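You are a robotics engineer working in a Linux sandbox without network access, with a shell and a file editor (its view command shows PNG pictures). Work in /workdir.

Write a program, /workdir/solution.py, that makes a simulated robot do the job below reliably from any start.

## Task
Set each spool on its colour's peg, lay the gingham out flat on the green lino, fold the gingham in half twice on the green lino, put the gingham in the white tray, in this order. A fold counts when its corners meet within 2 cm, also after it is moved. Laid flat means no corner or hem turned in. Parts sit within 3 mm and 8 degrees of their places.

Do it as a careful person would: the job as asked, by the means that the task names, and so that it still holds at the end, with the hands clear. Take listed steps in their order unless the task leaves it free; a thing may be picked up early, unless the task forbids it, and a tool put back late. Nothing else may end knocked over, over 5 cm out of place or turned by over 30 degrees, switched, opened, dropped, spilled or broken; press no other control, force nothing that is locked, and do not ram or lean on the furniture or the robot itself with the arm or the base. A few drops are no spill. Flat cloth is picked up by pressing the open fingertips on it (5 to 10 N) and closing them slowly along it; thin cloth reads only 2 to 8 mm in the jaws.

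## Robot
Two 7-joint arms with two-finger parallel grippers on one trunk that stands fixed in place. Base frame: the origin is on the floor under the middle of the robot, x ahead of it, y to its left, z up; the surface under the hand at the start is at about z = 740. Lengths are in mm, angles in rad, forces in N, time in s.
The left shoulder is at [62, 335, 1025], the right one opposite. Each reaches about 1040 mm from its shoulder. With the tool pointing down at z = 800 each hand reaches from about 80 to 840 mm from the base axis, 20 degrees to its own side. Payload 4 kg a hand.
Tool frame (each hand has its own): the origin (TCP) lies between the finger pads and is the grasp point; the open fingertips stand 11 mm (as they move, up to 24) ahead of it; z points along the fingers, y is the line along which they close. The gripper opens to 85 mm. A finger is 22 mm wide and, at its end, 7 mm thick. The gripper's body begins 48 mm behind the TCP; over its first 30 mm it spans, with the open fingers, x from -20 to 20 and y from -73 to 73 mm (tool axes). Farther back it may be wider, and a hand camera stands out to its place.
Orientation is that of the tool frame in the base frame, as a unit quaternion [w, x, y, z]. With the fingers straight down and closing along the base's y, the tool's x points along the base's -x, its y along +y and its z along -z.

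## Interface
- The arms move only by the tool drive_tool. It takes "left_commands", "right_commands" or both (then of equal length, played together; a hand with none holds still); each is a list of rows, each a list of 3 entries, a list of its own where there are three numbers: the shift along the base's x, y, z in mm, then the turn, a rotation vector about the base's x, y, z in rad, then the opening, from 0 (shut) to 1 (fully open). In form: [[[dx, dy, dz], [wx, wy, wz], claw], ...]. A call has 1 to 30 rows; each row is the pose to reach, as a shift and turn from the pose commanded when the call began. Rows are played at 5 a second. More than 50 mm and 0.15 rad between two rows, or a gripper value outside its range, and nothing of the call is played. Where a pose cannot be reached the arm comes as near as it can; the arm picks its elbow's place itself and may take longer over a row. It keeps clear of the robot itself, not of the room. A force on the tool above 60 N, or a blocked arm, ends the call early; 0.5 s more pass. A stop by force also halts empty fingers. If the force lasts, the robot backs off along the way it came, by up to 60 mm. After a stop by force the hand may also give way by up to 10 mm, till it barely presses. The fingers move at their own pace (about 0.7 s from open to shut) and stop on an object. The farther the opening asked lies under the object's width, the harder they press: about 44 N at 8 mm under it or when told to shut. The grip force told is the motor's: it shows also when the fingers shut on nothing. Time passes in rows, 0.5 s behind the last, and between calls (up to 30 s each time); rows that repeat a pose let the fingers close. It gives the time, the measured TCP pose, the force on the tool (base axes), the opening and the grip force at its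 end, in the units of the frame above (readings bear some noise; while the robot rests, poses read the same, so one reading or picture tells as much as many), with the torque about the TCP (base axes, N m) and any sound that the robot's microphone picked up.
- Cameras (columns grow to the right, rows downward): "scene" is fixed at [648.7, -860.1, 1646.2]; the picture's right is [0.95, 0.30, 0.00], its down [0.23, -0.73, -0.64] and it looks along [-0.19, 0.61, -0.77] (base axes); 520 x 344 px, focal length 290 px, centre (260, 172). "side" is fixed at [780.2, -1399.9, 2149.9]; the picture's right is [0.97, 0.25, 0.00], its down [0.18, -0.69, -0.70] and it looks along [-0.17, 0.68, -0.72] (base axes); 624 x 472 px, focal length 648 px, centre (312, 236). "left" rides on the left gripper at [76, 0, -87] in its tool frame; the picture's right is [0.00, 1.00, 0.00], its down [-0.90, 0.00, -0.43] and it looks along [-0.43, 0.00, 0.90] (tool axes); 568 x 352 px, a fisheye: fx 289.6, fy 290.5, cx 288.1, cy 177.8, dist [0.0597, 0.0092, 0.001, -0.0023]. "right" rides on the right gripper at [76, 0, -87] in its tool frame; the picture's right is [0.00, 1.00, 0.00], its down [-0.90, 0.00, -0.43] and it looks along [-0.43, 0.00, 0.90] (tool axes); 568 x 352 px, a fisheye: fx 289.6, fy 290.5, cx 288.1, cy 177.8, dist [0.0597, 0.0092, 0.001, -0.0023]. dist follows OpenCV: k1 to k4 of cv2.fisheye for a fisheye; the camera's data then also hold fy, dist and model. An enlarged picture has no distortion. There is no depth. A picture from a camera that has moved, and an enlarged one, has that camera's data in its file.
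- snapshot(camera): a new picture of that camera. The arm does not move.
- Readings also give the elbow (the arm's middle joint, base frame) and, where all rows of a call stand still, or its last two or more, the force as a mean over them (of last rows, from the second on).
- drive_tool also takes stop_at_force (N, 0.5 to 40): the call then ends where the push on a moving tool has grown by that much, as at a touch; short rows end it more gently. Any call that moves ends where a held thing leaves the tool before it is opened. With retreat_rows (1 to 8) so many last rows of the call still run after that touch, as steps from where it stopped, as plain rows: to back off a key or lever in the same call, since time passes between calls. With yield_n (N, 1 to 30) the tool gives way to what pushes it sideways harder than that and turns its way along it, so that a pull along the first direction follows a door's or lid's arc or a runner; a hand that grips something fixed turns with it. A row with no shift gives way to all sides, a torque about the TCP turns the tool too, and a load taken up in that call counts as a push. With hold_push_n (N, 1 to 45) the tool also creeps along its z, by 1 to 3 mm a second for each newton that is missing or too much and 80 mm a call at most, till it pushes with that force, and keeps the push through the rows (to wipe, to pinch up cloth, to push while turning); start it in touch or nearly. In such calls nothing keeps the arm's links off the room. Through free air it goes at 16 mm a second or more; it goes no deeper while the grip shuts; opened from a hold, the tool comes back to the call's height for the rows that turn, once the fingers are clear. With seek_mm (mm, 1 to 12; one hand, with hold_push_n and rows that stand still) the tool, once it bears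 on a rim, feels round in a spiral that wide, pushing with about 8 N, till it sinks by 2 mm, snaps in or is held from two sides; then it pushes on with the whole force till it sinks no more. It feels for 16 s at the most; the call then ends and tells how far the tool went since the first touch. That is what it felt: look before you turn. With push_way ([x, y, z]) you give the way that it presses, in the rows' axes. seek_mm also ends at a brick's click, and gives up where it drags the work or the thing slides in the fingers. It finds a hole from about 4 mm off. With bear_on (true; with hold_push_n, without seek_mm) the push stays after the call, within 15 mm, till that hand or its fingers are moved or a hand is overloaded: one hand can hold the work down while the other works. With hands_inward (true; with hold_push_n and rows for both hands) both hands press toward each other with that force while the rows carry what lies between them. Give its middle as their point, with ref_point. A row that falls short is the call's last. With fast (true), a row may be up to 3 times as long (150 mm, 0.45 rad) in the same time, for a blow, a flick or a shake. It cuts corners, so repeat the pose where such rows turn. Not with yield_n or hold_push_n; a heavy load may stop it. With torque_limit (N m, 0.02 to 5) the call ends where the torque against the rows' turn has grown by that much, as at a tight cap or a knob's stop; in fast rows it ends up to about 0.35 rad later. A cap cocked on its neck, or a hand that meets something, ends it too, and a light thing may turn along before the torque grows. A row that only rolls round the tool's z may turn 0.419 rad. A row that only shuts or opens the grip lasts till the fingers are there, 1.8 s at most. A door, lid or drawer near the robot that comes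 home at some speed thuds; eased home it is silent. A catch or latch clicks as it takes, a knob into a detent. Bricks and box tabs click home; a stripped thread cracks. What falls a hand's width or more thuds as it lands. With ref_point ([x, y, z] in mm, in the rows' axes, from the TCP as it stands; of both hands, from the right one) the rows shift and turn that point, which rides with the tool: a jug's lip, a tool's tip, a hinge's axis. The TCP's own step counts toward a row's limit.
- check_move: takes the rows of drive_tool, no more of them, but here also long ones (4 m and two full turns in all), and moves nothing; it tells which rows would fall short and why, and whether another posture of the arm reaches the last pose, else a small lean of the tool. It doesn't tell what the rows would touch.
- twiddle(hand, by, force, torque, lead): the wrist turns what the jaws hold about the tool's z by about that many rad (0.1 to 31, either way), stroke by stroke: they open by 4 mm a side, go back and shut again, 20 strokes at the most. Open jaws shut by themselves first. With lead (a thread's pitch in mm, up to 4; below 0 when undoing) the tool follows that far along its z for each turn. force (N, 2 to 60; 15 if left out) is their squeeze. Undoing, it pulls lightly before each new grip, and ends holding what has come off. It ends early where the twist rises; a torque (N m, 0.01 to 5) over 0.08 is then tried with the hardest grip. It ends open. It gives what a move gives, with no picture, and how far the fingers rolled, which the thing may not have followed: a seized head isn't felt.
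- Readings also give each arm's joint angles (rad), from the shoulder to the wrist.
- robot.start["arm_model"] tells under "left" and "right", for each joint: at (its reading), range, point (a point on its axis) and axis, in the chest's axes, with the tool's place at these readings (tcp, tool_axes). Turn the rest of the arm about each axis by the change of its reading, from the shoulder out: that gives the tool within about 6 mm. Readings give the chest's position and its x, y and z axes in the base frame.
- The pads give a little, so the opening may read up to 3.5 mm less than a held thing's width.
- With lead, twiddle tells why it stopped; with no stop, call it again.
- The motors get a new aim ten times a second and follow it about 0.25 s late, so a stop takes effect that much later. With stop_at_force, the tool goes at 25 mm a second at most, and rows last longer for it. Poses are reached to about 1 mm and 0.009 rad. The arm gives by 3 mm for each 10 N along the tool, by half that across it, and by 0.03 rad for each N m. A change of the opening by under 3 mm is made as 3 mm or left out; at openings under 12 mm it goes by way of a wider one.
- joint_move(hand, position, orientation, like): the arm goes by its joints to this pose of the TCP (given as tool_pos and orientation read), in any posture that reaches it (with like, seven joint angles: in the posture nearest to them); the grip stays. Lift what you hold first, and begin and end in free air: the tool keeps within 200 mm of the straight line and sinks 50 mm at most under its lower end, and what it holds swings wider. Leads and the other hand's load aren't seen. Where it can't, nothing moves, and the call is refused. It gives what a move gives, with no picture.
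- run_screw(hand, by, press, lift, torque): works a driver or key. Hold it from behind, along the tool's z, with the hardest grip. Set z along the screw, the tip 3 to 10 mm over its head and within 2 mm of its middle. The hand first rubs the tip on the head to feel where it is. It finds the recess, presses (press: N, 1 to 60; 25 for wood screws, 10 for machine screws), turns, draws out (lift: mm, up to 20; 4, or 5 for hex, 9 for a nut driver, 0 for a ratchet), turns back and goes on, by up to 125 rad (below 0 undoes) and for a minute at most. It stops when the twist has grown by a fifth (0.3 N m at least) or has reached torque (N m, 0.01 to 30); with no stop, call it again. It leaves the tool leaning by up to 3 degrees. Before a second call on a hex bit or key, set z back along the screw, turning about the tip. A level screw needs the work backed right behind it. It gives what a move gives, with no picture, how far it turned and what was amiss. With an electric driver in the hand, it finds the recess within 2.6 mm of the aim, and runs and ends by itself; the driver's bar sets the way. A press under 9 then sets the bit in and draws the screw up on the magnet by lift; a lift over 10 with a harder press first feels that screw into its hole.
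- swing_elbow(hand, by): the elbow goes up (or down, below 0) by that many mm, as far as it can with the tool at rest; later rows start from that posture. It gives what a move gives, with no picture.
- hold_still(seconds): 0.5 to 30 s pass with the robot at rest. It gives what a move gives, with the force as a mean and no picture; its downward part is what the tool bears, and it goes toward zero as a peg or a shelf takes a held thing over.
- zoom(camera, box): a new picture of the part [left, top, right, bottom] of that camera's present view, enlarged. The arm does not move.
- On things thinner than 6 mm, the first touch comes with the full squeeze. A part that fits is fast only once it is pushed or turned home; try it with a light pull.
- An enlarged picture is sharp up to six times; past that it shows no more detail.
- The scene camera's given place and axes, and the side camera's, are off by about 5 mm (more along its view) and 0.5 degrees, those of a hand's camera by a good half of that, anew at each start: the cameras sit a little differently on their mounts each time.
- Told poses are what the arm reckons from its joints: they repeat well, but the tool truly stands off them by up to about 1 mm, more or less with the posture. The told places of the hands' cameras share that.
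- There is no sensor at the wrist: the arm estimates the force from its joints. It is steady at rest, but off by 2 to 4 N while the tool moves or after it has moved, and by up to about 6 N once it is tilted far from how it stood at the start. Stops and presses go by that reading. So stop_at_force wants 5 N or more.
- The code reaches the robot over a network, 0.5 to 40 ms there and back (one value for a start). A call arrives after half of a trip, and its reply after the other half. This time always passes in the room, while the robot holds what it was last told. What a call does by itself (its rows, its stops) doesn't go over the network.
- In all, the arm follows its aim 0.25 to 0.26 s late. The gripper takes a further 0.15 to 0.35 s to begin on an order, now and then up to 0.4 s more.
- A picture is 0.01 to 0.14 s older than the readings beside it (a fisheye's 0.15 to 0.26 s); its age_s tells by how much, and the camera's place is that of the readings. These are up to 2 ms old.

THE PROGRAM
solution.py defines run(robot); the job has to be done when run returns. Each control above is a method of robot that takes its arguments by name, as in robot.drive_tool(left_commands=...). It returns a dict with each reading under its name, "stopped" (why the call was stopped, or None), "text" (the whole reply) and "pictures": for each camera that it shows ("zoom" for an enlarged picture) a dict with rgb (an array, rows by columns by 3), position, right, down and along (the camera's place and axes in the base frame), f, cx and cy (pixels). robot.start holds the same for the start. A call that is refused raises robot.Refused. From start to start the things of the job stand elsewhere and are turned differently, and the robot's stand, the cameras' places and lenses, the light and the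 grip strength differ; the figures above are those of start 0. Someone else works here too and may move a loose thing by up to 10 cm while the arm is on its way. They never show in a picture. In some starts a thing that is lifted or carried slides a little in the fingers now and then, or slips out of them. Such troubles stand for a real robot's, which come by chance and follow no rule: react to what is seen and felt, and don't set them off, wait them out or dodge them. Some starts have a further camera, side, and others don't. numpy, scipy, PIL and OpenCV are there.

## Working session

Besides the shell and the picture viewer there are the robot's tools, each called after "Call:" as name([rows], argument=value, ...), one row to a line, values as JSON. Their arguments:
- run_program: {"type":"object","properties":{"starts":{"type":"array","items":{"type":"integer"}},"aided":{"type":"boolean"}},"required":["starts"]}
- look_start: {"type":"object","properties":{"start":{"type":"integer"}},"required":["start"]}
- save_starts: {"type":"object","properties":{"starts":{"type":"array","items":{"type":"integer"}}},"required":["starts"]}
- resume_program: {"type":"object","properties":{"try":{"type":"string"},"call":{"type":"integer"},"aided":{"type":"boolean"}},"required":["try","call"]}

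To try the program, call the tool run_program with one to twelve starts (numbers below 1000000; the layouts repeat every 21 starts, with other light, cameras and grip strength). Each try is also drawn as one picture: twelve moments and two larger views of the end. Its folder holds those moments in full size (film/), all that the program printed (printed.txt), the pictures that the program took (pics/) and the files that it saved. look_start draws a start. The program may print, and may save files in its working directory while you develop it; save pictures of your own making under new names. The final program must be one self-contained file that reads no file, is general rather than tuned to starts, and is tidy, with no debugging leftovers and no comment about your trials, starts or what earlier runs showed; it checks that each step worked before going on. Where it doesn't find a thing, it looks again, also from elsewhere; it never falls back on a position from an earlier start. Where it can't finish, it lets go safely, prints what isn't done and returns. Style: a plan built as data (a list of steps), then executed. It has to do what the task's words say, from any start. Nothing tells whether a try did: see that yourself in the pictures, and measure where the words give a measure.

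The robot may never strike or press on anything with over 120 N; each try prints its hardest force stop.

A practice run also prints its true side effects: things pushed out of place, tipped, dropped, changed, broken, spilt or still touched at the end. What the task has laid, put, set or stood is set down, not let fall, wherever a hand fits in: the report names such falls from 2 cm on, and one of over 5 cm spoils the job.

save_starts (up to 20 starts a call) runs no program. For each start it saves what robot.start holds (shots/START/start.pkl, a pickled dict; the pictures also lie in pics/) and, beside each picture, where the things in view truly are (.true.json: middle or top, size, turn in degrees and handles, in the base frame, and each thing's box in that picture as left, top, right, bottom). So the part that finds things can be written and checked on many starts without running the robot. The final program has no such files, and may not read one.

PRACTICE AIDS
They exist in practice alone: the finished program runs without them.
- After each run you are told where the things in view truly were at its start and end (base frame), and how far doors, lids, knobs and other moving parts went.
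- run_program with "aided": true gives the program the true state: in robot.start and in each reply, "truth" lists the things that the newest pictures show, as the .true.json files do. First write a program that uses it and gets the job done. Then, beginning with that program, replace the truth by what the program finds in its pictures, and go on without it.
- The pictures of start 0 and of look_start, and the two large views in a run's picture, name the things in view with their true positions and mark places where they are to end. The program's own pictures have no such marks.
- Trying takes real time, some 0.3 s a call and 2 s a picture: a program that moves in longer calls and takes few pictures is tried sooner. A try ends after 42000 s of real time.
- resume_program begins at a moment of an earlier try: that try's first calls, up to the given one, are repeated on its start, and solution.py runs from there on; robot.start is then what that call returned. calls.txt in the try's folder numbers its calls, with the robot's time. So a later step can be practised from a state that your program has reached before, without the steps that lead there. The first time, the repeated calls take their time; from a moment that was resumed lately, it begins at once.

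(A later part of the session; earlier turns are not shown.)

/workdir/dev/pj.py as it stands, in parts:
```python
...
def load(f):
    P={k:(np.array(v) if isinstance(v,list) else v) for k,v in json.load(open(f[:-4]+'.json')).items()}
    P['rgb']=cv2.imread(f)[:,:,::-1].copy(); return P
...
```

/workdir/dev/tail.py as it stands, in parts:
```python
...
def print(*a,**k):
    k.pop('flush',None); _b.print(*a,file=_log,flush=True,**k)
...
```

```bash
cd /workdir && cat dev/seecloth.py dev/bench.py
```

```text
# ---------------------------------------------------------------- finding the cloth

SIDE, CHECK = 360.0, 20.5


class Corner:
    """A tip of an outline, the two edges that leave it, and how much it looks like a flat true corner (0 to 1)."""

    def __init__(self, xy, edges, quality):
        self.xy, self.edges, self.quality = xy, edges, quality

    def edge_toward(self, way):
        return max(self.edges, key=lambda edge: edge @ way)


def evenly(outline):
    """The outline as smooth points a millimetre apart."""
    closed = np.vstack([outline, outline[:1]])
    closed[:-1] = np.mean([np.roll(outline, k, 0) for k in range(-2, 3)], 0)
    closed[-1] = closed[0]
    run = np.concatenate([[0], np.cumsum(np.linalg.norm(np.diff(closed, axis=0), axis=1))])
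    return np.column_stack([np.interp(np.arange(0, run[-1]), run, closed[:, i]) for i in (0, 1)])


def fit_edge(points):
    """The middle of the points, the way they run and how far they stray from that line."""
    middle = points.mean(0)
    _, spread, axes = np.linalg.svd(points - middle, full_matrices=False)
    return middle, axes[0] * np.sign(axes[0] @ (points[-1] - points[0])), spread[1] / np.sqrt(len(points))


def checks_along(view, xy, edges):
    """The share of the pattern at a corner that is made up of stripes along its two edges."""
    places = lattice(*[np.arange(3, 3 + 2 * CHECK)] * 2)
    tint = view.at(np.log(view.rgb[..., 0] / view.rgb[..., 2]), xy + places @ np.array(edges))
    tint -= tint.mean()
    powers = [max(abs(np.mean(tint * np.exp(2j * np.pi * places[:, i] / (CHECK * k)))) ** 2 for k in (0.94, 1, 1.06))
              for i in (0, 1)]
    return 4 * np.sqrt(powers[0] * powers[1]) / max(tint.var(), 1e-4)


def find_corners(view, outline):
    """The outline's tips, those most like a true corner first."""
    points = evenly(outline)
    ahead, behind = (np.roll(points, k, 0) - points for k in (-22, 22))
    turn = np.arctan2(ahead[:, 0] * behind[:, 1] - ahead[:, 1] * behind[:, 0], np.sum(ahead * behind, 1))
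    angle = turn * np.sign(cv2.contourArea(points.astype(np.float32), oriented=True)) % (2 * np.pi)
    sharpest = np.min([np.roll(angle, k) for k in range(-18, 19)], 0)
    corners = []
    for i in np.flatnonzero((angle <= sharpest) & (angle < 2.4)):
        (a, e, stray_e), (b, f, stray_f) = (fit_edge(points[(i + s * np.arange(7, 44)) % len(points)]) for s in (1, -1))
        meet = a + e * np.linalg.lstsq(np.column_stack([e, -f]), b - a, rcond=None)[0][0]
        blunt = np.linalg.norm(points - meet, axis=1).min()
        xy = meet if blunt < 7 else points[i]
        shape = np.exp(-(e @ f / 0.45) ** 2 - (max(stray_e, stray_f) / 2.5) ** 2 - (max(blunt - 2.5, 0) / 5) ** 2)
        beside = lattice([-9], np.arange(-9, 30, 3))
        free = view.at(view.seen & (view.warmth < 0.11), xy + np.vstack([beside, beside[:, ::-1]]) @ np.array([e, f]))
        corners.append(Corner(xy, (e, f), shape * free.mean() ** 2 * checks_along(view, xy, (e, f))))
    return sorted(corners, key=lambda corner: -corner.quality)


# ---------------------------------------------------------------- the hands at the table

LOOK_LEAN = 0.245
CLEAR_Z = TABLE + 125


class Trouble(Exception):
    """A move or a grip did not go as it should."""


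def hand_shape(pose):
    """Balls (x, y, z, radius) that fill the hand."""
    half, tip = pose.width / 2, tip_ahead(pose.width)
    finger = [(x, half + 4.5, tip - back, 4.5) for x in (-7, 0, 7) for back in (4.5, 12)]
    finger += [(x, half + 8, tip - back, 8) for x in (-4, 4) for back in (22, 34)]
    finger += [(0, half + 16, -28, 16), (0, 25 + half / 2, -55, 22)]
    body = [(0, 0, -70, 25), (0, 0, -105, 45), (0, 0, -150, 48), (0, 0, -200, 48), (0, 0, -260, 50),
            (76, 0, -98, 28), (50, 0, -125, 28), (-45, 0, -135, 26)]
    balls = np.concatenate([finger, np.array(finger) * [1, -1, 1, 1], body])
    return np.column_stack([pose.p + balls[:, :3] @ pose.axes.T, balls[:, 3]])


def clearance(view, levels, pose):
    """The hand's least distance from the things in levels, which maps a height to the distance from those that high."""
    balls, least = hand_shape(pose), 1e3
    for height, distance in levels.items():
        over = np.maximum(balls[:, 2] - height, 0)
        low = over < balls[:, 3]
        if low.any():
            least = min(least, (view.at(distance, balls[low, :2]) - np.sqrt(balls[low, 3] ** 2 - over[low] ** 2)).min())
    return least


def eye_pose(hand, xy, height, yaw=None, width=FULL_OPENING):
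    """The pose in which the hand's camera looks down on this place from that height over the table."""
    yaw = mid_yaw(hand, xy) if yaw is None else easy_yaw(hand, xy, yaw)
    pose = Pose((0, 0, 0), yaw, -LOOK_LEAN * toward(yaw), width)
    pose = pose.but(p=at(xy, TABLE + height) - pose.axes @ CAMERA_AT)
    wrist = pose.p - HAND_LENGTH * pose.axes[:, 2] - SHOULDER[hand]
    return pose.shifted(unit(wrist) * (np.clip(norm(wrist), 285, 690) - norm(wrist)))


class Bench:
    """The robot's hands and cameras, and what they have seen of the table."""

    def __init__(self, robot):
        self.robot, self.arms = robot, Arms(robot)
        self.offsets = {hand: np.zeros(3) for hand in HANDS}
        self.overview, self.table = [], None

    def move(self, paths, **options):
        if not self.arms.move(paths, **options):
            raise Trouble(self.arms.last["stopped"] or "a pose is out of reach")

    def go(self, hand, *poses, **options):
        self.move({hand: poses}, **options)

    def travel(self, hand, goal, height=CLEAR_Z):
        """Goes to the goal by a way that stays over what is on the table."""
        now = self.arms.pose(hand)
        rise, fall = (pose.but(p=at(pose.p, max(pose.p[2], height))) for pose in (now, goal))
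        steps = [rise] if now.p[2] < height - 5 else []
        steps += [within_reach(hand, rise.blend(fall, t)) for t in (0.25, 0.5, 0.75)] + [fall]
        if goal.p[2] < height:
            steps += [fall.blend(goal, t) for t in (0.4, 0.7, 0.88, 1)]
        self.go(hand, *steps)

    def travel_both(self, goals):
        """Takes the hands to their goals together, over what is on the table."""
        paths = {}
        for hand, goal in goals.items():
            rise, fall = (pose.but(p=at(pose.p, max(pose.p[2], CLEAR_Z))) for pose in (self.arms.pose(hand), goal))
            paths[hand] = [within_reach(hand, rise.blend(fall, t)) for t in (0, 0.25, 0.5, 0.75)]
            paths[hand] += [fall, fall.blend(goal, 0.5), fall.blend(goal, 0.85), goal]
        self.move(paths)

    def picture(self, hand, box=ABOVE_FINGERS):
        self.arms.rest()
        return Picture(self.robot.zoom(camera=hand, box=list(box))["pictures"]["zoom"], self.offsets[hand])

    def look(self, hand, xy, height, yaw=None, box=ABOVE_FINGERS):
        self.travel(hand, eye_pose(hand, xy, height, yaw))
        return self.picture(hand, box)

    def park(self, hand):
        """Takes the hand out of the other one's way."""
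        side = np.sign(SHOULDER[hand][1])
        place = np.array([400.0, side * 520, TABLE + 330])
        self.travel(hand, Pose(place, mid_yaw(hand, place)))

    def look_with_both(self, places, height):
        """A wide picture from each hand, the cameras on the inner side."""
        self.travel_both({hand: eye_pose(hand, xy, height, np.pi / 2 + np.pi * (hand == "right"))
                          for hand, xy in zip(HANDS, places)})
        return [self.picture(hand, WIDE) for hand in HANDS]

    def survey(self):
        """Looks the whole table over and finds the lino."""
        self.map_table(self.look_with_both(((530, 330), (530, -230)), 500) +
                       self.look_with_both(((530, 50), (530, -510)), 500))

    def calibrate(self):
        """Measures where the hands' cameras sit, against bare lino."""
        for hand in HANDS:
            self.park(other(hand))
            reach = np.linalg.norm(self.table.xy - SHOULDER[hand][:2], axis=-1)
            aim = self.free_place(self.table, (480, 0), (reach < 570) & (self.table.xy[..., 0] > 380)) + [60, 0]
            self.travel(hand, Pose(at(aim, TABLE + 130), easy_yaw(hand, aim, np.pi, 2 * np.pi)))
            self.offsets[hand] = camera_offset(self.picture(hand, FINGERTIPS))
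        for hand, picture in zip(itertools.cycle(HANDS), self.overview):
            picture.eye = picture.eye + self.offsets[hand] @ picture.axes
        self.map_table(self.overview)
        self.park("right")

    def map_table(self, pictures):
        self.overview, self.table = pictures, Map(pictures, TABLE, (540, -85), np.array([400, 640]), 2.0)
        view = self.table
        patches = view.outlines(view.grown(view.grown(view.lino, -8), 8))
        if not patches or area(patches[0]) < 300 ** 2:
            raise Trouble("the green lino is not in sight")
        self.lino = view.filled(hull(patches[0]))

    def on_lino(self, xy, margin=0.0):
        return self.table.at(self.table.grown(self.lino, margin), xy) > 0.5

    def free_place(self, view, near, allowed, ignored=False):
        """A place on the lino with plenty of room round it, drawn toward near."""
        bare = view.grown(view.grown(view.lino | ignored, 3), -3) & self.on_lino(view.xy)
        merit = np.minimum(view.distance(~bare), 130) - 0.15 * np.linalg.norm(view.xy - near, axis=-1)
        return view.xy[np.unravel_index(np.where(allowed, merit, -1e4).argmax(), merit.shape)]


def within_reach(hand, pose):
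    """The pose, raised if that takes the wrist far enough from the shoulder."""
    wrist = pose.p - HAND_LENGTH * pose.axes[:, 2] - SHOULDER[hand]
    return pose.shifted(UP * max(np.sqrt(max(275 ** 2 - wrist[:2] @ wrist[:2], 0)) - wrist[2], 0) * (norm(wrist) < 275))
```

```bash
cd /workdir && cat dev/cloth.py
```

```text
# ---------------------------------------------------------------- the cloth

PINCH_WIDTH, PINCH_PUSH = 26.0, 6.0
FROM_SIDE, FROM_HEM = 14.0, 9.0
GOOD_CORNER = 0.3


def side_of(hand):
    return np.sign(SHOULDER[hand][1])


def pinch_pose(hand, xy, closing, width=PINCH_WIDTH):
    """The pose just over the table in which the fingers close that way on this place."""
    return Pose(at(xy, TABLE + tip_ahead(width) + 7), easy_yaw(hand, xy, heading(closing) - np.pi / 2), width=width)


def corner_pose(hand, corner, way):
    """The pose that pinches, close by the corner, the hem that runs about that way."""
    hem = corner.edge_toward(way)
    side = next(edge for edge in corner.edges if edge is not hem)
    inward = across(hem) * np.sign(across(hem) @ side)
    return pinch_pose(hand, corner.xy + FROM_SIDE * hem + FROM_HEM * side, inward)


def hands_apart(poses):
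    a, b = (hand_shape(pose) for pose in poses)
    return (np.linalg.norm(a[:, None, :3] - b[None, :, :3], axis=-1) - a[:, None, 3] - b[None, :, 3]).min()


class Cloth:
    """Spreads the gingham, folds it and puts it in the tray."""

    def __init__(self, bench):
        self.bench, self.arms, self.place = bench, bench.arms, None

    def choose_place(self):
        """Finds the middle of the widest strip of free lino."""
        view = self.bench.table
        bare = view.grown(view.grown(view.lino | view.grown(view.gingham(), 12), 12), -12)
        ys, x = view.xy[:, 0, 1], 510.0
        blocked = ys[np.any(~bare & (abs(view.xy[..., 0] - x) < SIDE / 2), 1)]
        room = abs(ys[:, None] - blocked).min(1) - SIDE / 2
        best = np.argmax(np.minimum(room, 50) - 0.1 * abs(ys))
        self.place = np.array([x, ys[best]])
        print("place", self.place, room[best])

    def read(self, pictures, middle, half=330):
        view = Map(pictures, TABLE + 2, middle, half)
        outlines = view.outlines(view.gingham())
        if not outlines or area(outlines[0]) < 50 ** 2:
            raise Trouble("the gingham is not in sight")
        corners = find_corners(view, outlines[0])
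        show(view, outlines[0], corners)
        return view, outlines[0], corners

    def inspect(self):
        """The cloth's map, outline and corners, seen with both hands."""
        return self.read(self.bench.look_with_both([self.place + [0, 115 * side_of(h)] for h in HANDS], 470), self.place)

    def pinch(self, poses):
        """Presses the open fingertips on the cloth, shuts them and lifts them a little."""
        arms = self.arms
        self.bench.travel_both(poses)
        arms.move({hand: [pose.shifted(-4 * UP)] * 2 for hand, pose in poses.items()}, hold_push_n=PINCH_PUSH)
        arms.move({hand: [arms.pose(hand).but(width=0)] for hand in poses}, hold_push_n=PINCH_PUSH)
        self.bench.move({hand: [arms.pose(hand).shifted(25 * UP)] for hand in poses})
        state("pinched")
        self.check_hold(poses)

    def check_hold(self, hands):
        if any(self.arms.opening(hand) < 0.7 for hand in hands):
            raise Trouble("the cloth is not in the fingers")

    def take_corners(self, corners, ways):
        """Looks at each hand's corner from close by and pinches its hem that runs the given way."""
        self.bench.travel_both({hand: eye_pose(hand, corner.xy, 240, corner_pose(hand, corner, ways[hand]).yaw)
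                                for hand, corner in corners.items()})
        poses = {}
        for hand, corner in corners.items():
            found = [c for c in self.read([self.bench.picture(hand)], corner.xy, 110)[2] if norm(c.xy - corner.xy) < 25]
            if not found:
                raise Trouble("a corner is no longer where it was seen")
            poses[hand] = corner_pose(hand, found[0], ways[hand])
        self.pinch(poses)

    def release(self, ways):
        """Opens the fingers just over the table and strokes the hem down the given way."""
        paths = {}
        for hand, way in ways.items():
            low = self.arms.pose(hand).but(width=PINCH_WIDTH)
            paths[hand] = [low.shifted(at(35 * way, 0)), low.shifted(at(45 * way, 50))]
        self.arms.grip({hand: PINCH_WIDTH for hand in ways})
        self.bench.move(paths, step=18)
        state("released")

    def let_go(self):
        """Lowers whatever the hands still hold, opens them and lifts them clear."""
        for hand in HANDS:
            if self.arms.asked[hand] == 0:
                self.arms.grip({hand: 50})
        for hand in HANDS:
            now = self.arms.pose(hand)
            self.arms.go(hand, within_reach(hand, now.but(p=at(now.p, max(now.p[2], CLEAR_Z + 60)))))

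    def lane(self, hand):
        return self.place + [-200, -140 * side_of(hand)], self.place + [170, 225 * side_of(hand)]

    def trail(self, hand):
        """Lifts the held cloth till it hangs free and lays it out behind the hand; tells the way it was drawn."""
        self.bench.park(other(hand))
        first, last = self.lane(hand)
        way, now = unit(last - first), self.arms.pose(hand)
        yaw = easy_yaw(hand, self.place, heading(way) - np.pi / 2)
        lift = [now.but(p=at(now.p, TABLE + 200)), Pose(at((now.p[:2] + self.place) / 2, TABLE + 460), now.yaw, width=0),
                Pose(at(first, TABLE + 490), yaw, width=0)]
        self.bench.go(hand, *[reachable(hand, pose) for pose in lift], step=35)
        self.arms.rest(1.0)
        lay = [Pose(at(first + t * (last - first), TABLE + z), yaw, width=0) for t, z in ((0.35, 310), (0.7, 130), (1, 60))]
        self.bench.go(hand, *[reachable(hand, pose) for pose in lay], step=28)
        state("trailed")
        self.check_hold([hand])
        return way

    def shake_out(self, outline):
        """Takes the heap by its top and draws it out, so that a corner trails behind."""
        middle = centroid(outline)
        hand = min(HANDS, key=lambda h: norm(middle - SHOULDER[h][:2]))
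        self.bench.park(other(hand))
        for height in (50, 36):
            pose = reachable(hand, Pose(at(middle, TABLE + height), mid_yaw(hand, middle), width=50))
            self.bench.travel(hand, pose)
            self.arms.grip({hand: 0})
            state("heap")
            if self.arms.opening(hand) > 1:
                break
        else:
            self.pinch({hand: reachable(hand, pinch_pose(hand, middle, across(middle - SHOULDER[hand][:2]), 45))})
        self.release({hand: self.trail(hand)})

    def abreast(self, middle, z, gap, yaws, turn=np.pi / 2):
        """Poses of the shut hands that far apart on a level line."""
        return {hand: reachable(hand, Pose(at(middle + side_of(hand) * gap / 2 * toward(turn), z), yaws[hand], width=0))
                for hand in HANDS}

    def move_abreast(self, stages, **options):
        return self.arms.move({hand: [stage[hand] for stage in stages] for hand in HANDS}, **options)

    def spread_between_hands(self):
        """Lifts the cloth by both hands, draws it taut and lays it down; tells how far apart the hands are."""
        now = {hand: self.arms.pose(hand) for hand in HANDS}
        line, middle = now["left"].p - now["right"].p, (now["left"].p + now["right"].p)[:2] / 2
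        gap, turn = norm(line[:2]) - 6, wrap(np.pi / 2 - heading(line))
        start = self.place + [-235, 0]
        yaws = {h: np.clip(now[h].yaw + turn + wrap(np.pi / 2 - now[h].yaw - turn, np.pi), np.pi / 2, 1.5 * np.pi)
                for h in HANDS}
        stages = [self.abreast(middle + t * (start - middle), TABLE + z, gap,
                               {h: now[h].yaw + t * (yaws[h] - now[h].yaw) for h in HANDS}, heading(line) + t * turn)
                  for t, z in ((0, 120), (0.2, 250), (0.5, 360), (0.75, 395), (1, 395))]
        if not self.move_abreast(stages, step=35):
            raise Trouble(self.arms.last["stopped"] or "a pose is out of reach")
        for _ in range(4):
            free = self.move_abreast([self.abreast(start, TABLE + 395, max(gap, 430), yaws)], stop_at_force=7)
            pull = (self.arms.force("right") - self.arms.force("left"))[1] / 2
            gap = norm(self.arms.pose("left").p - self.arms.pose("right").p)
            print("  stretch", round(gap), round(pull, 1))
            if free or pull > 2.5:
                break
        gap -= 8
        state("taut")
        self.check_hold(HANDS)
        stages = [self.abreast(self.place + [x, 0], TABLE + z, gap, yaws) for x, z in ((-235, 395), (120, 62), (162, 29))]
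        if not self.move_abreast(stages, step=25):
            raise Trouble(self.arms.last["stopped"] or "a pose is out of reach")
        state("laid")
        return gap

    def can_take(self, hand, corner, way):
        pose = corner_pose(hand, corner, way)
        held = self.arms.asked[other(hand)] == 0
        return in_reach(hand, pose, 20) and (not held or hands_apart([pose, self.arms.pose(other(hand))]) > 50)

    def open_out(self, holder, corner):
        """Opens the cloth out from one corner, taking a second one with the other hand till they share a hem."""
        self.bench.park(other(holder))
        self.take_corners({holder: corner}, {holder: corner.edges[0]})
        way, free = self.trail(holder), other(holder)
        aim = self.lane(holder)[1] - 330 * way
        for _ in range(3):
            held = self.arms.pose(holder).p[:2]
            corners = self.read([self.bench.look(free, aim, 430, heading(way) + np.pi / 2, WIDE)], aim, 300)[2]
            corners = [c for c in corners if self.can_take(free, c, held - c.xy)]
            if not corners:
                raise Trouble("no second corner is free")
            corner = max(corners, key=lambda c: min(c.quality, 0.45) + 0.2 * (270 < norm(c.xy - held) < 365) *
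                         (c.quality > 0.15) + norm(c.xy - held) / 4000)
            print("  second", corner.xy, round(corner.quality, 2), round(norm(corner.xy - held)))
            self.take_corners({free: corner}, {free: held - corner.xy})
            gap = self.spread_between_hands()
            if 290 < gap < 360:
                break
            holder, free = free, holder
            self.release({free: toward(0)})
            way, aim = toward(np.pi / 2), self.place + [-40, 0]
        self.release({hand: toward(0) for hand in HANDS if self.arms.asked[hand] == 0})

    def best_pair(self, corners):
        """Two true corners that share a hem and that the hands can take together; or None."""
        pairs = []
        for left, right in itertools.permutations([c for c in corners if c.quality > GOOD_CORNER], 2):
            line = left.xy - right.xy
            shared = min(right.edge_toward(line) @ unit(line), -left.edge_toward(-line) @ unit(line)) > 0.9
            if shared and abs(norm(line) - SIDE + 20) < 35 and line[1] > 0 \
                    and self.can_take("left", left, -line) and self.can_take("right", right, line):
                pairs.append((min(left.quality, right.quality) + unit(line)[1], left, right))
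        return max(pairs, key=lambda pair: pair[0])[1:] if pairs else None

    def lay_flat(self):
        self.bench.survey()
        self.choose_place()
        seen = self.read(self.bench.overview, (540, -85), np.array([400, 640]))
        for _ in range(12):
            view, outline, corners = seen
            square = as_square(outline, corners)
            if square is not None:
                return square
            pair = self.best_pair(corners)
            single = [(hand, c) for c in corners if c.quality > GOOD_CORNER
                      for hand in sorted(HANDS, key=lambda h: -side_of(h) * (c.xy - self.place)[1])
                      if self.can_take(hand, c, c.edges[0])]
            try:
                if pair:
                    line = pair[0].xy - pair[1].xy
                    self.take_corners(dict(zip(HANDS, pair)), {"left": -line, "right": line})
                    self.spread_between_hands()
                    self.release({hand: toward(0) for hand in HANDS})
                elif single:
                    self.open_out(*single[0])
                else:
                    self.shake_out(outline)
            except Trouble as trouble:
                print(f"gingham: {trouble}; looking again")
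                self.let_go()
            seen = self.inspect()
        raise Trouble("the gingham does not lie flat")


def as_square(outline, corners):
    """The cloth's four corners, counterclockwise, if it lies flat; or None."""
    if len(corners) < 4 or corners[3].quality < GOOD_CORNER:
        return None
    middle = np.mean([c.xy for c in corners[:4]], 0)
    square = sorted(corners[:4], key=lambda c: heading(c.xy - middle))
    sides = [norm(a.xy - b.xy) for a, b in zip(square, square[1:] + square[:1])]
    print("  square", np.round(sides), round(area(outline) / SIDE ** 2, 3))
    return square if min(sides) > SIDE - 14 and area(outline) > 0.96 * SIDE ** 2 else None
```

```bash
cd /workdir && cat dev/log.py dev/clog.py dev/e13.py dev/e15.py; cat dev/spools.py
```

```text
import time, pickle
np.set_printoptions(precision=1,suppress=True,linewidth=170)
TRUTH={}; LIMIT=[1e9]
class Spy:
    def __init__(self,robot): self.r=robot; self.start=robot.start; self.Refused=robot.Refused; self.n=0; self.keep(robot.start)
    def keep(self,r):
        for t in r.get('truth') or []: TRUTH[t['name']]=t
        if 'clock' in r: TRUTH['clock']=r['clock']
        return r
    def __getattr__(self,k):
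        f=getattr(self.r,k)
        def g(**kw):
            if TRUTH.get('clock',0)>LIMIT[0]: raise SystemExit
            self.n+=1; TRUTH['call']=self.n; return self.keep(f(**kw))
        return g
def stamp(): return f"[{TRUTH.get('call',0)} t{TRUTH.get('clock',0):.0f}]"
def note(S,spool,grasp,room):
    T=[(norm(np.array(t['centre'][:2])-spool.xy),n,t) for n,t in TRUTH.items() if 'spool' in n]
    tr=''
    if T: _,n,t=min(T); tr=f"{n[:5]} T{t['tilt']} z{t['centre'][2]} err{spool.xy-t['centre'][:2]}"
    print(stamp(),'spool',spool.xy,None if spool.axis is None else round(np.degrees(heading(spool.axis))),tr,grasp.use,'yaw',round(grasp.pose.yaw,2),'lean',grasp.lean,'w',grasp.width,'room',round(room,1))
_move=Arms.move
def _m(self,paths,**kw):
    ok=_move(self,paths,**kw)
    if not ok and not ('stop_at_force' in kw and self.last['stopped'] and 'as much as' in self.last['stopped']):
        print(stamp(),'  NOT OK',{h:(np.round(p[-1].p),round(p[-1].yaw,2),np.round(p[-1].lean,2),np.round(self.pose(h).p),round(self.pose(h).yaw,2),self.last[h+'_joint angles']) for h,p in paths.items()},str(self.last['stopped'])[:160],[l[:200] for l in self.last['text'].split('\n') if not l.startswith(('left_','right_','chest','clock')) and 'joints allow' not in l][:2])
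    return ok
Arms.move=_m

def gtruth():
    g=TRUTH.get('gingham')
    return (np.round(g['own_corners']).astype(int).tolist(),g['lies_open']) if g else None
SHOWN=[0]; CUR={}
def show(view,outline,corners,tag=''):
    im=np.ascontiguousarray(view.rgb[:,:,::-1].clip(0,255).astype(np.uint8)); px=lambda p:tuple(np.round((np.array(p[:2])-view.origin)/view.grain).astype(int).tolist())
    cv2.polylines(im,[np.round((outline-view.origin)/view.grain).astype(np.int32)],True,(255,0,0),1)
    g=gtruth()
    for t in g[0] if g else []: cv2.circle(im,px(t),6,(255,0,255),2)
    im=np.ascontiguousarray(im[::-1])
    for c in corners:
        if c.quality>0.04:
            x,y=px(c.xy-24*unit(c.edges[0]+c.edges[1])); cv2.putText(im,'%d'%(100*c.quality),(x-12,len(im)-y+6),0,0.75,(0,255,255),2)
    SHOWN[0]+=1; big=len(im)>300
    cv2.imwrite(f"{'v' if big else 'c'}{TRUTH.get('call',0):03d}.jpg",im)
    print(stamp(),'see' if big else ' close',[(np.round(c.xy).astype(int).tolist(),round(float(c.quality),2))+((round(min(norm(c.xy-t[:2]) for t in g[0])),) if g else ()) for c in corners[:4 if big else 1] if c.quality>0.04],g[1] if g and big else '')
def state(tag):
    r=CUR['B'].arms.last; i=lambda v:np.round(v).astype(int).tolist()
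    print(stamp(),tag,*[f"{h[0]}{i(r[h+'_tool_pos'])} w{r[h+'_gripper_width']}" for h in HANDS if CUR['B'].arms.asked[h]<30],*(gtruth() or ()))
def begin(robot,limit):
    LIMIT[0]=limit; B=CUR['B']=Bench(Spy(robot)); return B
def run(robot):
    t=time.time(); B=begin(robot,330); B.survey(); B.calibrate(); print(stamp(),B.offsets)
    C=Cloth(B); sq=C.lay_flat(); print(stamp(),'FLAT',[c.xy for c in sq],time.time()-t)
import os
def TC(): return np.array(gtruth()[0],float)
def peek(B,hands=HANDS):
    for h in hands: B.robot.zoom(camera=h,box=[204,110,372,278])
def run(robot):
    n=int(os.getcwd().split('/')[-1][:3]); print('run',n,time.time())
    B=begin(robot,520); B.offsets={'left':np.array([1.5,-2.5,-.1]),'right':np.array([-.8,1.4,1.7])}
    C=Cloth(B); A=B.arms; C.place=np.array([510.,-93]); T=TC()[:,:2]
    near={'right':T[0],'left':T[1]}; far={'left':T[2],'right':T[3]}
    e={'left':unit(T[3]-T[2]),'right':unit(T[2]-T[3])}; f=unit(T[0]+T[1]-T[2]-T[3])
    if n%2:
        C.pinch({h:pinch_pose(h,far[h]+14*e[h]+11*f,f,32) for h in HANDS}); peek(B)
        S={h:A.pose(h) for h in HANDS}; G={h:near[h]+14*e[h]-20*f for h in HANDS}
        B.move({h:[S[h].but(p=at(S[h].p[:2]+t*(G[h]-S[h].p[:2]),764+z)) for t,z in ((0.2,80),(0.5,120),(0.8,70),(1,20),(1,7))] for h in HANDS},step=22)
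        state('over'); peek(B); A.grip({h:40 for h in HANDS}); state('open'); peek(B)
        B.move({h:[A.pose(h).shifted(50*UP)] for h in HANDS},step=20)
    else:
        C.pinch({h:pinch_pose(h,(far[h]+near[h])/2+14*e[h],f,50) for h in HANDS}); peek(B)
        S={h:A.pose(h) for h in HANDS}; Y={h:S[h].yaw for h in HANDS}; gap=norm(S['left'].p-S['right'].p); mid=(S['left'].p+S['right'].p)[:2]/2
        C.move_abreast([C.abreast(mid,975,gap,Y),C.abreast([290,-93],975,gap,Y)],step=30); state('hang'); A.rest(1.0)
        C.move_abreast([C.abreast([x,-93],z,gap,Y) for x,z in ((400,910),(500,800),(540,770))],step=20); state('laid'); peek(B)
        A.grip({h:30 for h in HANDS}); B.move({h:[A.pose(h).shifted(50*UP)] for h in HANDS},step=20)
    C.inspect(); state('fold1')
    # second fold: try the pinches only
    T=TC()[:,:2]; x0=T[:,0].mean(); y0=T[:,1].mean(); ym=T[:,1].max()
    if n%2:
        P={'right':pinch_pose('right',np.array([x0+14,ym-13]),np.array([0,1.]),36),'left':pinch_pose('left',np.array([x0+160,ym-13]),np.array([0,1.]),36)}
    else:
        P={'right':pinch_pose('right',np.array([x0+16,y0]),np.array([0,1.]),60),'left':pinch_pose('left',np.array([x0+160,y0]),np.array([0,1.]),60)}
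    P['right'].yaw=2*np.pi-1e-3 if False else 0.0+np.pi; print({h:(P[h].p,P[h].yaw,mid_yaw(h,P[h].p)) for h in P},hands_apart(P.values()))
    print(time.time())


# ---------------------------------------------------------------- the spools

TURNING_LEAN = 0.52


class Grasp:
    """A pose that takes a spool, the spool's middle then, and what can be done with that hold."""

    def __init__(self, hand, middle, yaw, lean, ahead, width, use, liking=0.0, axis_turn=0.0):
        self.lean, self.width, self.use, self.liking, self.axis_turn = lean, width, use, liking, axis_turn
        pose = Pose(middle, easy_yaw(hand, middle, yaw, 2 * np.pi), lean * toward(yaw), width)
        self.pose = pose.shifted(-pose.axes @ ahead)
        self.in_hand = np.array(ahead, float)

    def holding(self, middle, yaw, lean=None):
        """The pose that brings the held spool's middle there."""
        pose = Pose(middle, yaw, (self.lean if lean is None else lean) * toward(yaw), 0)
        return pose.shifted(-pose.axes @ self.in_hand)


class Spools:
    """Sets the spools on their pegs with the hand that is nearer to the stand."""

    def __init__(self, bench):
        self.bench, self.arms, self.done = bench, bench.arms, set()
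        self.hand, self.row, self.board = "left", None, None

    def look_for_pegs(self, xy):
        picture = self.bench.look(self.hand, xy, 380, np.pi / 2, WIDE)
        holes = find_holes(Map([picture], STAND_TOP + SPOOL_LENGTH, xy, 260))
        return find_pegs(Map([picture], STAND_TOP, xy, 300, 1.5), holes)

    def find_stand(self):
        """Finds the pegs and notes which of them bear a spool."""
        bench = self.bench
        rough = self.row or find_pegs(Map(bench.overview, STAND_TOP, (540, -85), np.array([400, 640]), 2.0))
        places = [(x, y) for y in (300, 100, -100) for x in (440, 640)]
        for xy in ([rough[2][1]] if rough else []) + places:
            row = self.look_for_pegs(xy)
            if row and norm(row[2][1] - xy) > 40:
                row = self.look_for_pegs(row[2][1])
            names = [name for name, _ in self.row or row or []]
            if not row or set(names) != set(COLOURS):
                continue
            self.row = [(name, p) for name, (_, p) in zip(names, row)]
            self.done = {name for name, (bare, _) in zip(names, row) if not bare}
            self.pegs, self.stand, self.way = dict(self.row), row[2][1], unit(row[-1][1] - row[0][1])
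            if self.board is None:
                view, beside = bench.table, np.array(list(self.pegs.values()))
                side = min((1, -1), key=lambda s: view.at(view.lino, beside + s * 75 * across(self.way)).mean())
                self.board = self.stand + side * 40 * across(self.way)
            return
        raise Trouble("the pegs are not in sight")

    def off_board(self, xy):
        """The shortest way from the board to this place."""
        axes = np.array([self.way, across(self.way)])
        local = axes @ (xy - self.board)
        return (local - np.clip(local, [-155, -80], [155, 80])) @ axes

    def spools_in(self, picture, xy, half):
        tops, sides = (Map([picture], TABLE + z, xy, half) for z in (48, 19))
        lying = find_lying(sides)
        standing = [Spool(p) for p in find_holes(tops)
                    if all(norm(picture.onto(at(p, tops.z), sides.z) - s.xy) > 25 for s in lying)]
        barred = sides.box(self.stand, self.way, 152, 38) | sides.grown(sides.gingham(), -18)
        return [s for s in standing + lying if sides.at(barred, s.xy) < 0.5 and self.bench.on_lino(s.xy, 20)]

    def search(self):
        """Yields the loose spools, near the board first and then all over the lino."""
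        front = unit(self.board - self.stand)
        places = [self.board + x * self.way + 45 * front for x in (-110, 110)]
        wider = [p for p in self.board + lattice(np.arange(-300, 601, 200), np.arange(-650, 201, 200))
                 if self.bench.on_lino(p, 40) and norm(p - SHOULDER[self.hand][:2]) < 780]
        for xy in places + sorted(wider, key=lambda p: norm(p - self.board)):
            found = self.spools_in(self.bench.look(self.hand, xy, 380), xy, 220)
            yield from sorted(found, key=lambda s: (s.axis is not None, norm(s.xy - xy)))

    def look_closely(self, xy):
        """The spool that is now nearest to this place, seen from straight above, and the room around it."""
        for _ in range(3):
            picture = self.bench.look(self.hand, xy, 270)
            found = self.spools_in(picture, xy, 130)
            if not found:
                break
            spool = min(found, key=lambda s: norm(s.xy - xy))
            if norm(spool.xy - xy) > 25:
                xy = spool.xy
                continue
            view = Map([picture] + self.bench.overview, TABLE + 15, xy, 200)
            board = view.box(self.board, self.way, 155, 80)
            cloth = view.gingham()
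            things = view.grown(view.grown(~view.lino & ~view.grown(board, 8) & ~view.grown(cloth, 5), -2), 2)
            things = (things | view.grown(cloth, -20)) & ~spool.footprint(view, 8) & self.bench.on_lino(view.xy, -12)
            others = [s.footprint(view) for s in found if s is not spool]
            row = view.box(self.stand, self.way, 135, 15)
            levels = {BOARD_TOP + 1: board, STAND_TOP + 1: view.box(self.stand, self.way, 148, 28),
                      BOARD_TOP + SPOOL_LENGTH + 2: np.any(others + [things], 0), STAND_TOP + SPOOL_LENGTH + 2: row}
            return spool, view, {height: view.distance(mask) for height, mask in levels.items()}
        raise Trouble("a spool is no longer where it was seen")

    def grasps(self, spool):
        """The ways to take this spool."""
        off = self.off_board(spool.xy)
        floor = BOARD_TOP if norm(off) < 7 else TABLE
        if spool.axis is None:
            may_lean = 7 <= norm(off) < 40
            middle = at(spool.xy - may_lean * 5 * unit(off), floor + SPOOL_LENGTH / 2)
            for yaw, lean in lattice(np.arange(24) * np.pi / 12, (0.25, 0.42)):
                ahead = np.array([6 * np.sin(lean), 0, 8 + 6 * np.cos(lean)])
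                liking = -8 * lean - may_lean * 12 * abs(unit(off) @ across(toward(yaw)))
                yield Grasp(self.hand, middle, yaw, lean, ahead, 44 + 4 * may_lean, "move" if may_lean else "peg", liking)
            return
        middle = at(spool.xy, floor + SPOOL_RADIUS)
        for yaw in heading(spool.axis) + np.array([0, np.pi]):
            yield Grasp(self.hand, middle, yaw, TURNING_LEAN, (0, 0, 15.5), 42, "stand", 6)
            for lean in (0, 0.25, -0.25):
                yield Grasp(self.hand, middle, yaw, lean, (0, 0, 13), 42, "lay", -4 * abs(lean), np.pi / 2)
                yield Grasp(self.hand, middle, yaw + np.pi / 2, lean, (0, 0, 24), 54, "lay", -2 - 4 * abs(lean))

    def choose(self, spool, view, levels):
        """The best grasp and the room it has."""
        options = []
        for grasp in self.grasps(spool):
            twist = abs(grasp.pose.yaw - mid_yaw(self.hand, spool.xy))
            if twist < 2.5 and in_reach(self.hand, grasp.pose):
                room = clearance(view, levels, grasp.pose)
                options.append((2 * min(room, 7) + 0.05 * min(room, 30) + grasp.liking - 0.5 * twist, room, grasp))
        if not options:
            raise Trouble("a spool is out of reach")
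        return max(options, key=lambda option: option[0])[:0:-1]

    def take(self, grasp):
        bench, hand = self.bench, self.hand
        back = -grasp.pose.axes[:, 2] if grasp.use == "stand" else UP
        bench.travel(hand, grasp.pose.shifted(42 * back))
        if not self.arms.go(hand, grasp.pose, stop_at_force=9) and norm(self.arms.pose(hand).p - grasp.pose.p) > 4:
            raise Trouble("the fingers met something")
        self.arms.grip({hand: 0})
        if not grasp.width - 23 < self.arms.opening(hand) < grasp.width - 5:
            self.arms.grip({hand: grasp.width})
            raise Trouble("the fingers missed the spool")

    def carry(self, goal):
        self.bench.travel(self.hand, goal, STAND_TOP + SPOOL_LENGTH + 48)
        if self.arms.opening(self.hand) < 20:
            raise Trouble("the spool slipped out")

    def let_go(self, grasp, back=UP):
        self.arms.grip({self.hand: grasp.width + 4})
        self.bench.go(self.hand, self.arms.pose(self.hand).shifted(50 * back), step=25)

    def find_room(self, spool):
        """A place on the lino that is free just now and where the hand can lie low."""
        bench = self.bench

        def best(view):
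            reach = np.linalg.norm(view.xy - SHOULDER[self.hand][:2], axis=-1)
            allowed = (reach > 535) & (reach < 610) & (view.xy[..., 0] > 400)
            return bench.free_place(view, spool.xy, allowed, spool.footprint(view, 20))

        place = best(bench.table)
        return best(Map([bench.look(self.hand, place, 380, box=WIDE)] + bench.overview, TABLE, place, 220, 2.0))

    def set_down(self, grasp, place):
        """Sets the held spool down, upright if the hold allows it."""
        bench, hand = self.bench, self.hand
        floor = BOARD_TOP if norm(self.off_board(place)) < 7 else TABLE
        middle = at(place, floor + (SPOOL_RADIUS if grasp.use == "lay" else SPOOL_LENGTH / 2))
        yaw = mid_yaw(hand, place)
        if grasp.use == "stand":
            pose = grasp.holding(middle, yaw, TURNING_LEAN - np.pi / 2)
            self.carry(grasp.holding(middle + 90 * UP, yaw, 0))
            bench.go(hand, pose.shifted(70 * UP), pose.shifted(40 * UP), pose.shifted(16 * UP))
        else:
            pose = grasp.holding(middle, grasp.pose.yaw if grasp.use == "peg" else yaw + grasp.axis_turn)
            self.carry(pose.shifted(18 * UP))
        self.arms.go(hand, pose.shifted(-10 * UP), stop_at_force=6)
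        self.let_go(grasp, unit(UP - pose.axes[:, 2]))

    def set_on_peg(self, grasp):
        """Names the held spool's colour and sets it on that peg; False if it is still in the hand."""
        bench, hand = self.bench, self.hand
        now = self.arms.pose(hand)
        bench.go(hand, within_reach(hand, now.but(p=at(now.p, CLEAR_Z))))
        picture, now = bench.picture(hand, FINGERTIPS), self.arms.pose(hand)
        colour = thread_colour(picture, now.p + now.axes @ grasp.in_hand - UP * SPOOL_LENGTH / 2)
        if colour in self.done:
            return False
        yaw = easy_yaw(hand, self.pegs[colour], heading(self.way))
        self.carry(within_reach(hand, grasp.holding(at(self.pegs[colour], PEG_TOP + 52), yaw)))
        peg = find_disc(bench.picture(hand, FINGERTIPS), self.pegs[colour])
        print("peg", colour, peg, self.pegs[colour])
        if peg is None:
            return False
        seated = grasp.holding(at(peg, STAND_TOP + SPOOL_LENGTH / 2), yaw)
        bench.go(hand, seated.shifted(UP * (PEG_TOP - STAND_TOP + 12)), step=20)
        self.arms.go(hand, seated.shifted(-8 * UP), stop_at_force=7)
        if self.arms.pose(hand).p[2] > seated.p[2] + 16:
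            self.arms.go(hand, *[self.arms.pose(hand)] * 3, hold_push_n=8, seek_mm=5, push_way=[0, 0, -1])
            print("sought")
        print("seated", self.arms.pose(hand).p - seated.p)
        if self.arms.pose(hand).p[2] > seated.p[2] + 16:
            return False
        self.let_go(grasp)
        self.done.add(colour)
        return True

    def handle(self, xy, fussy):
        """Works on the spool at this place till it is on its peg; False if it has too little room as yet."""
        place = None
        for _ in range(5):
            spool, view, levels = self.look_closely(xy)
            grasp, room = self.choose(spool, view, levels)
            note(self, spool, grasp, room)
            if room < 2 and fussy:
                return False
            if grasp.use != "peg" and place is None:
                place, xy = self.find_room(spool), spool.xy
                continue
            self.take(grasp)
            if grasp.use != "peg":
                self.set_down(grasp, place)
                xy = place
            elif self.set_on_peg(grasp):
                return True
            else:
                self.set_down(grasp, spool.xy)
                self.find_stand()
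                break
        raise Trouble("a spool would not go on its peg")

    def recover(self):
        """Sets down what the hand may still hold and lifts it clear."""
        hand = self.hand
        if self.arms.asked[hand] == 0 and self.arms.opening(hand) > 20:
            self.arms.go(hand, self.arms.pose(hand).shifted(-150 * UP), stop_at_force=6)
            self.arms.grip({hand: self.arms.opening(hand) + 16})
        self.arms.go(hand, within_reach(hand, self.arms.pose(hand).shifted(70 * UP)))

    def set_all(self):
        self.find_stand()
        for _ in range(len(COLOURS) + 7):
            try:
                put_off = []
                for spool in itertools.islice(self.search(), len(COLOURS) - len(self.done)):
                    if self.handle(spool.xy, True):
                        break
                    put_off.append(spool)
                else:
                    if not put_off:
                        raise Trouble("no loose spool is in sight")
                    self.handle(put_off[0].xy, False)
            except Trouble as trouble:
                print(f"spools: {trouble}; looking again")
                self.recover()
            if len(self.done) == len(COLOURS):
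                self.find_stand()
            if len(self.done) == len(COLOURS):
                return
        raise Trouble("not on their pegs: " + ", ".join(c for c in COLOURS if c not in self.done))
```

```bash
cd /workdir && ls runs | tail -30 && cat runs/022_start18/log.txt && cat runs/022_start18/printed.txt | tail -30 && ls runs/022_start18 runs/022_start18/film && python3 summ2.py | head -50; python3 - <<'E'
import json,glob
t=json.load(open(glob.glob('shots/0/pics/*scene*.true.json')[0]))
for x in (t if isinstance(t,list) else t.values()):
    if 'ging' in str(x) or 'tray' in str(x): print(x)
E
```

```text
010_start0
011_start0
012_start0
013_start0
014_start0
016_start11
016_start16
016_start17
016_start2
016_start20
016_start4
017_start0
017_start16
017_start19
018_start0
018_start1
018_start10
018_start16
018_start19
018_start20
018_start3
018_start7
019_start15
019_start18
019_start19
019_start3
019_start8
020_start15
021_start18
022_start18
run 22 1798833623.8720984
[4 t316] pinched l[516, 64, 788] w2.2 r[507, -255, 788] w2.2 [[352, -271, 741], [370, 74, 741], [684, 81, 741], [670, -270, 741]] 0.86
[7 t320] hang l[290, 66, 975] w2.2 r[288, -252, 975] w2.2 [[291, -273, 794], [284, 70, 789], [290, 91, 778], [282, -260, 784]] 0.09
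[9 t325] laid l[541, 66, 771] w2.2 r[541, -252, 770] w2.2 [[381, -275, 745], [377, 70, 744], [377, 90, 750], [377, -263, 751]] 0.5
[18 t333] see [([554, 94], 0.75, 177), ([559, -265], 0.72, 179), ([373, -272], 0.44, 9), ([377, 93], 0.16, 3)] 0.51
[18 t333] fold1 [[381, -275, 746], [377, 70, 744], [377, 90, 750], [377, -263, 751]] 0.51
{'right': (array([394. , -94.5, 765.5]), 3.141592653589793, 3.7685058719296904), 'left': (array([538. , -94.5, 765.5]), 3.141592653589793, 2.4075022641055663)} -10.43395817841607
1798833751.467951
runs/022_start18:
calls.txt
film
film.png
log.txt
pics
printed.txt
solution.py
v018.jpg

runs/022_start18/film:
00_303s.png
01_303s.png
02_303s.png
03_319s.png
04_319s.png
05_319s.png
06_319s.png
07_319s.png
08_319s.png
09_333s.png
10_333s.png
11_333s.png
 0 L[540 -85] tray[-108 -305]/10 g[183 332]  red(122,-79,769) gre(131,-17,769) blu(-109,-24,769) yel(-60,-48,769) bla(60,-48,769)
 1 L[540 -35] tray[-115 -247]/-11 g[187 276]  red(0,-48,769) gre(129,-65,769) blu(-152,-62,769) yel(-58,-79,769) bla(60,-48,769)
 2 L[590 -35] tray[-116 -362]/7 g[205 335]  red(0,-48,769) gre(167,-93,765 T17/92) blu(-148,-71,769) yel(-60,-48,769) bla(60,-48,769)
 3 L[ 540 -135] tray[-137 -377]/-3 g[205 335]  red(24,-25,769) gre(150,-56,769) blu(85,-33,769) yel(-60,-48,769) bla(66,-77,769)
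 4 L[490 -85] tray[-130 -347]/-8 g[185 277]  red(-14,-23,769) gre(72,-117,754 T90/-167) blu(137,-63,769) yel(-60,-48,769) bla(-153,-99,764 T19/125)
 5 L[ 490 -185] tray[ -73 -336]/2 g[205 335]  red(13,-29,769) gre(114,-32,769) blu(-150,-79,769) yel(-60,-48,769) bla(193,-115,754 T90/-175)
 6 L[540 -85] tray[ -99 -321]/6 g[189 288]  red(0,-48,769) gre(153,-127,754 T90/179) blu(-120,-48,769) yel(-69,-19,769) bla(60,-48,769)
 7 L[ 540 -135] tray[-103 -260]/-3 g[187 357]  red(-7,-56,769) gre(129,-116,754 T90/7) blu(-144,-50,769) yel(-85,-64,769) bla(60,-48,769)
 8 L[590 -85] tray[-114 -345]/17 g[188 320]  red(0,-48,769) gre(148,-24,769) blu(-120,-48,769) yel(-60,-48,769) bla(60,-48,769)
 9 L[540 -85] tray[-125 -311]/9 g[190 309]  red(4,-65,769) gre(150,-58,769) blu(-87,-116,754 T90/2) yel(-69,-31,769) bla(70,-53,769)
10 L[540 -35] tray[ -94 -266]/-17 g[182 318]  red(34,-37,769) gre(135,-116,754 T90/9) blu(-147,-114,754 T90/176) yel(-130,-29,769) bla(-66,-27,769)
11 L[ 590 -185] tray[-145 -275]/-2 g[205 335]  red(113,-111,754 T90/-8) gre(181,-43,754 T90/95) blu(-35,-111,754 T90/175) yel(-36,-31,769) bla(31,-42,769)
12 L[540 -35] tray[ -99 -327]/18 g[205 335]  red(-154,-33,769) gre(140,-43,769) blu(-51,-42,769) yel(-117,-118,754 T90/172) bla(60,-48,769)
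13 L[ 490 -135] tray[ -78 -342]/5 g[182 322]  red(-5,-113,754 T90/-171) gre(143,-25,769) blu(-120,-48,769) yel(-60,-48,769) bla(67,-121,754 T90/-11)
14 L[490 -35] tray[ -98 -331]/13 g[195 309]  red(64,-25,769) gre(150,-114,754 T90/16) blu(-68,-112,754 T90/174) yel(-60,-19,769) bla(36,-115,754 T90/-7)
15 L[540 -85] tray[-111 -334]/0 g[170 313]  red(-1,-21,769) gre(129,-32,769) blu(-120,-48,769) yel(-60,-48,769) bla(60,-48,769)
16 L[490 -35] tray[ -67 -374]/-1 g[173 291]  red(-8,-98,765 T18/-50) gre(107,-36,769) blu(-129,-104,754 T90/164) yel(-89,-27,769) bla(-95,-115,754 T90/172)
17 L[ 590 -185] tray[ -87 -299]/1 g[205 335]  red(-47,-108,754 T90/7) gre(110,-66,769) blu(-151,-67,769) yel(-57,-29,769) bla(202,-52,755 T90/85)
18 L[ 490 -135] tray[-105 -318]/-9 g[205 335]  red(4,-36,769) gre(173,-45,761) blu(-148,-55,769) yel(-60,-48,769) bla(109,-30,769)
19 L[490  15] tray[-121 -368]/-4 g[184 344]  red(-1,-79,769) gre(148,-68,769) blu(-147,-21,769) yel(-60,-48,769) bla(79,-55,769)
20 L[540 -85] tray[ -79 -304]/-4 g[205 335]  red(-39,-118,754 T90/-7) gre(184,-80,754 T90/87) blu(-120,-48,769) yel(53,-98,761) bla(60,-48,769)
{'yellow linen spool', 'blue linen spool', 'green lino', 'fabric tray', 'thread board', 'yellow painting t-shirt', 'green linen spool', 'black linen spool', 'white tray', 'binding leaflet', 'gingham', 'thread stand', 'red linen spool'}
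[]
0 [('scene', (344, 520), 289.9, None), ('right', (352, 568), 289.6, 'fisheye'), ('left', (352, 568), 289.6, 'fisheye'), ('side', (472, 624), 648.4, None)]
3 [('scene', (344, 520), 472.6, None), ('right', (352, 568), 289.6, 'fisheye'), ('left', (352, 568), 289.6, 'fisheye'), ('side', (472, 624), 643.1, None)]
6 [('scene', (344, 520), 415.7, None), ('right', (352, 568), 289.6, 'fisheye'), ('left', (352, 568), 289.6, 'fisheye'), ('side', (472, 624), 410.7, None)]
9 [('scene', (344, 520), 285.1, None), ('right', (352, 568), 289.6, 'fisheye'), ('left', (352, 568), 289.6, 'fisheye'), ('side', (472, 624), 568.9, None)]
12 [('scene', (344, 520), 277.8, None), ('right', (352, 568), 289.6, 'fisheye'), ('left', (352, 568), 289.6, 'fisheye'), ('side', (472, 624), 540.9, None)]
15 [('scene', (344, 520), 472.6, None), ('right', (352, 568), 289.6, 'fisheye'), ('left', (352, 568), 289.6, 'fisheye'), ('side', (472, 624), 445.1, None)]
18 [('scene', (344, 520), 284.7, None), ('right', (352, 568), 289.6, 'fisheye'), ('left', (352, 568), 289.6, 'fisheye'), ('side', (472, 624), 648.4, None)]
21 [('scene', (344, 520), 290.6, None), ('right', (352, 568), 289.6, 'fisheye'), ('left', (352, 568), 289.6, 'fisheye'), ('side', (472, 624), 648.4, None)]
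24 [('scene', (344, 520), 356.1, None), ('right', (352, 568), 289.6, 'fisheye'), ('left', (352, 568), 289.6, 'fisheye'), ('side', (472, 624), 378.1, None)]
27 [('scene', (344, 520), 383.2, None), ('right', (352, 568), 289.6, 'fisheye'), ('left', (352, 568), 289.6, 'fisheye'), ('side', (472, 624), 483.2, None)]
30 [('scene', (344, 520), 359.1, None), ('right', (352, 568), 289.6, 'fisheye'), ('left', (352, 568), 289.6, 'fisheye'), ('side', (472, 624), 383.0, None)]
33 [('scene', (344, 520), 354.5, None), ('right', (352, 568), 289.6, 'fisheye'), ('left', (352, 568), 289.6, 'fisheye'), ('side', (472, 624), 494.9, None)]
36 [('scene', (344, 520), 314.6, None), ('right', (352, 568), 289.6, 'fisheye'), ('left', (352, 568), 289.6, 'fisheye'), ('side', (472, 624), 648.4, None)]
39 [('scene', (344, 520), 435.2, None), ('right', (352, 568), 289.6, 'fisheye'), ('left', (352, 568), 289.6, 'fisheye'), ('side', (472, 624), 648.4, None)]
[{'name': 'red linen spool', 'centre': [565.0, 176.0, 769.0], 'size': [30.0, 30.0, 42.0], 'yaw': 163.0, 'tilt': 0, 'foot_top_z': [748.0, 790.0], 'box': [308, 120, 316, 131]}, {'name': 'green linen spool', 'centre': [574.0, 238.0, 769.0], 'size': [30.0, 30.0, 42.0], 'yaw': -177.0, 'tilt': 0, 'foot_top_z': [748.0, 790.0], 'box': [313, 112, 321, 123]}, {'name': 'blue linen spool', 'centre': [334.0, 231.0, 769.0], 'size': [30.0, 30.0, 42.0], 'yaw': -153.0, 'tilt': 0, 'foot_top_z': [748.0, 790.0], 'box': [264, 103, 271, 114]}, {'name': 'yellow linen spool', 'centre': [383.0, 207.0, 769.0], 'size': [30.0, 30.0, 42.0], 'yaw': -90.0, 'tilt': 0, 'foot_top_z': [748.0, 790.0], 'box': [272, 108, 279, 119]}, {'name': 'black linen spool', 'centre': [503.0, 207.0, 769.0], 'size': [30.0, 30.0, 42.0], 'yaw': -90.0, 'tilt': 0, 'foot_top_z': [748.0, 790.0], 'box': [297, 113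, 304, 124]}, {'name': 'gingham', 'centre': [723.0, 247.0, 761.0], 'corners': [[607.0, 245.0, 742.0], [740.0, 115.0, 752.0], [805.0, 255.0, 756.0], [651.0, 370.0, 746.0]], 'top_z': 814.0, 'own_corners': [[741.0, 226.0, 743.0], [740.0, 115.0, 752.0], [776.0, 162.0, 754.0], [647.0, 346.0, 741.0]], 'lies_open': 0.26, 'box': [323, 107, 367, 145]}, {'name': 'green lino', 'top': [540.0, -85.0, 740.0], 'size': [950.0, 580.0], 'yaw': -90.0}, {'name': 'fabric tray', 'top': [432.0, -390.0, 744.0], 'size': [252.0, 252.0], 'yaw': -80.0}, {'name': 'thread stand', 'centre': [443.0, 295.0, 772.0], 'size': [56.0, 296.0, 48.0], 'yaw': -90.0, 'tilt': 0, 'foot_top_z': [748.0, 796.0], 'box': [262, 97, 323, 117]}, {'name': 'thread board', 'centre': [443.0, 255.0, 744.0], 'size': [160.0, 310.0, 8.0], 'yaw': -90.0, 'tilt': 0, 'foot_top_z': [740.0, 748.0], 'box': [255, 105, 324, 131]}]
```

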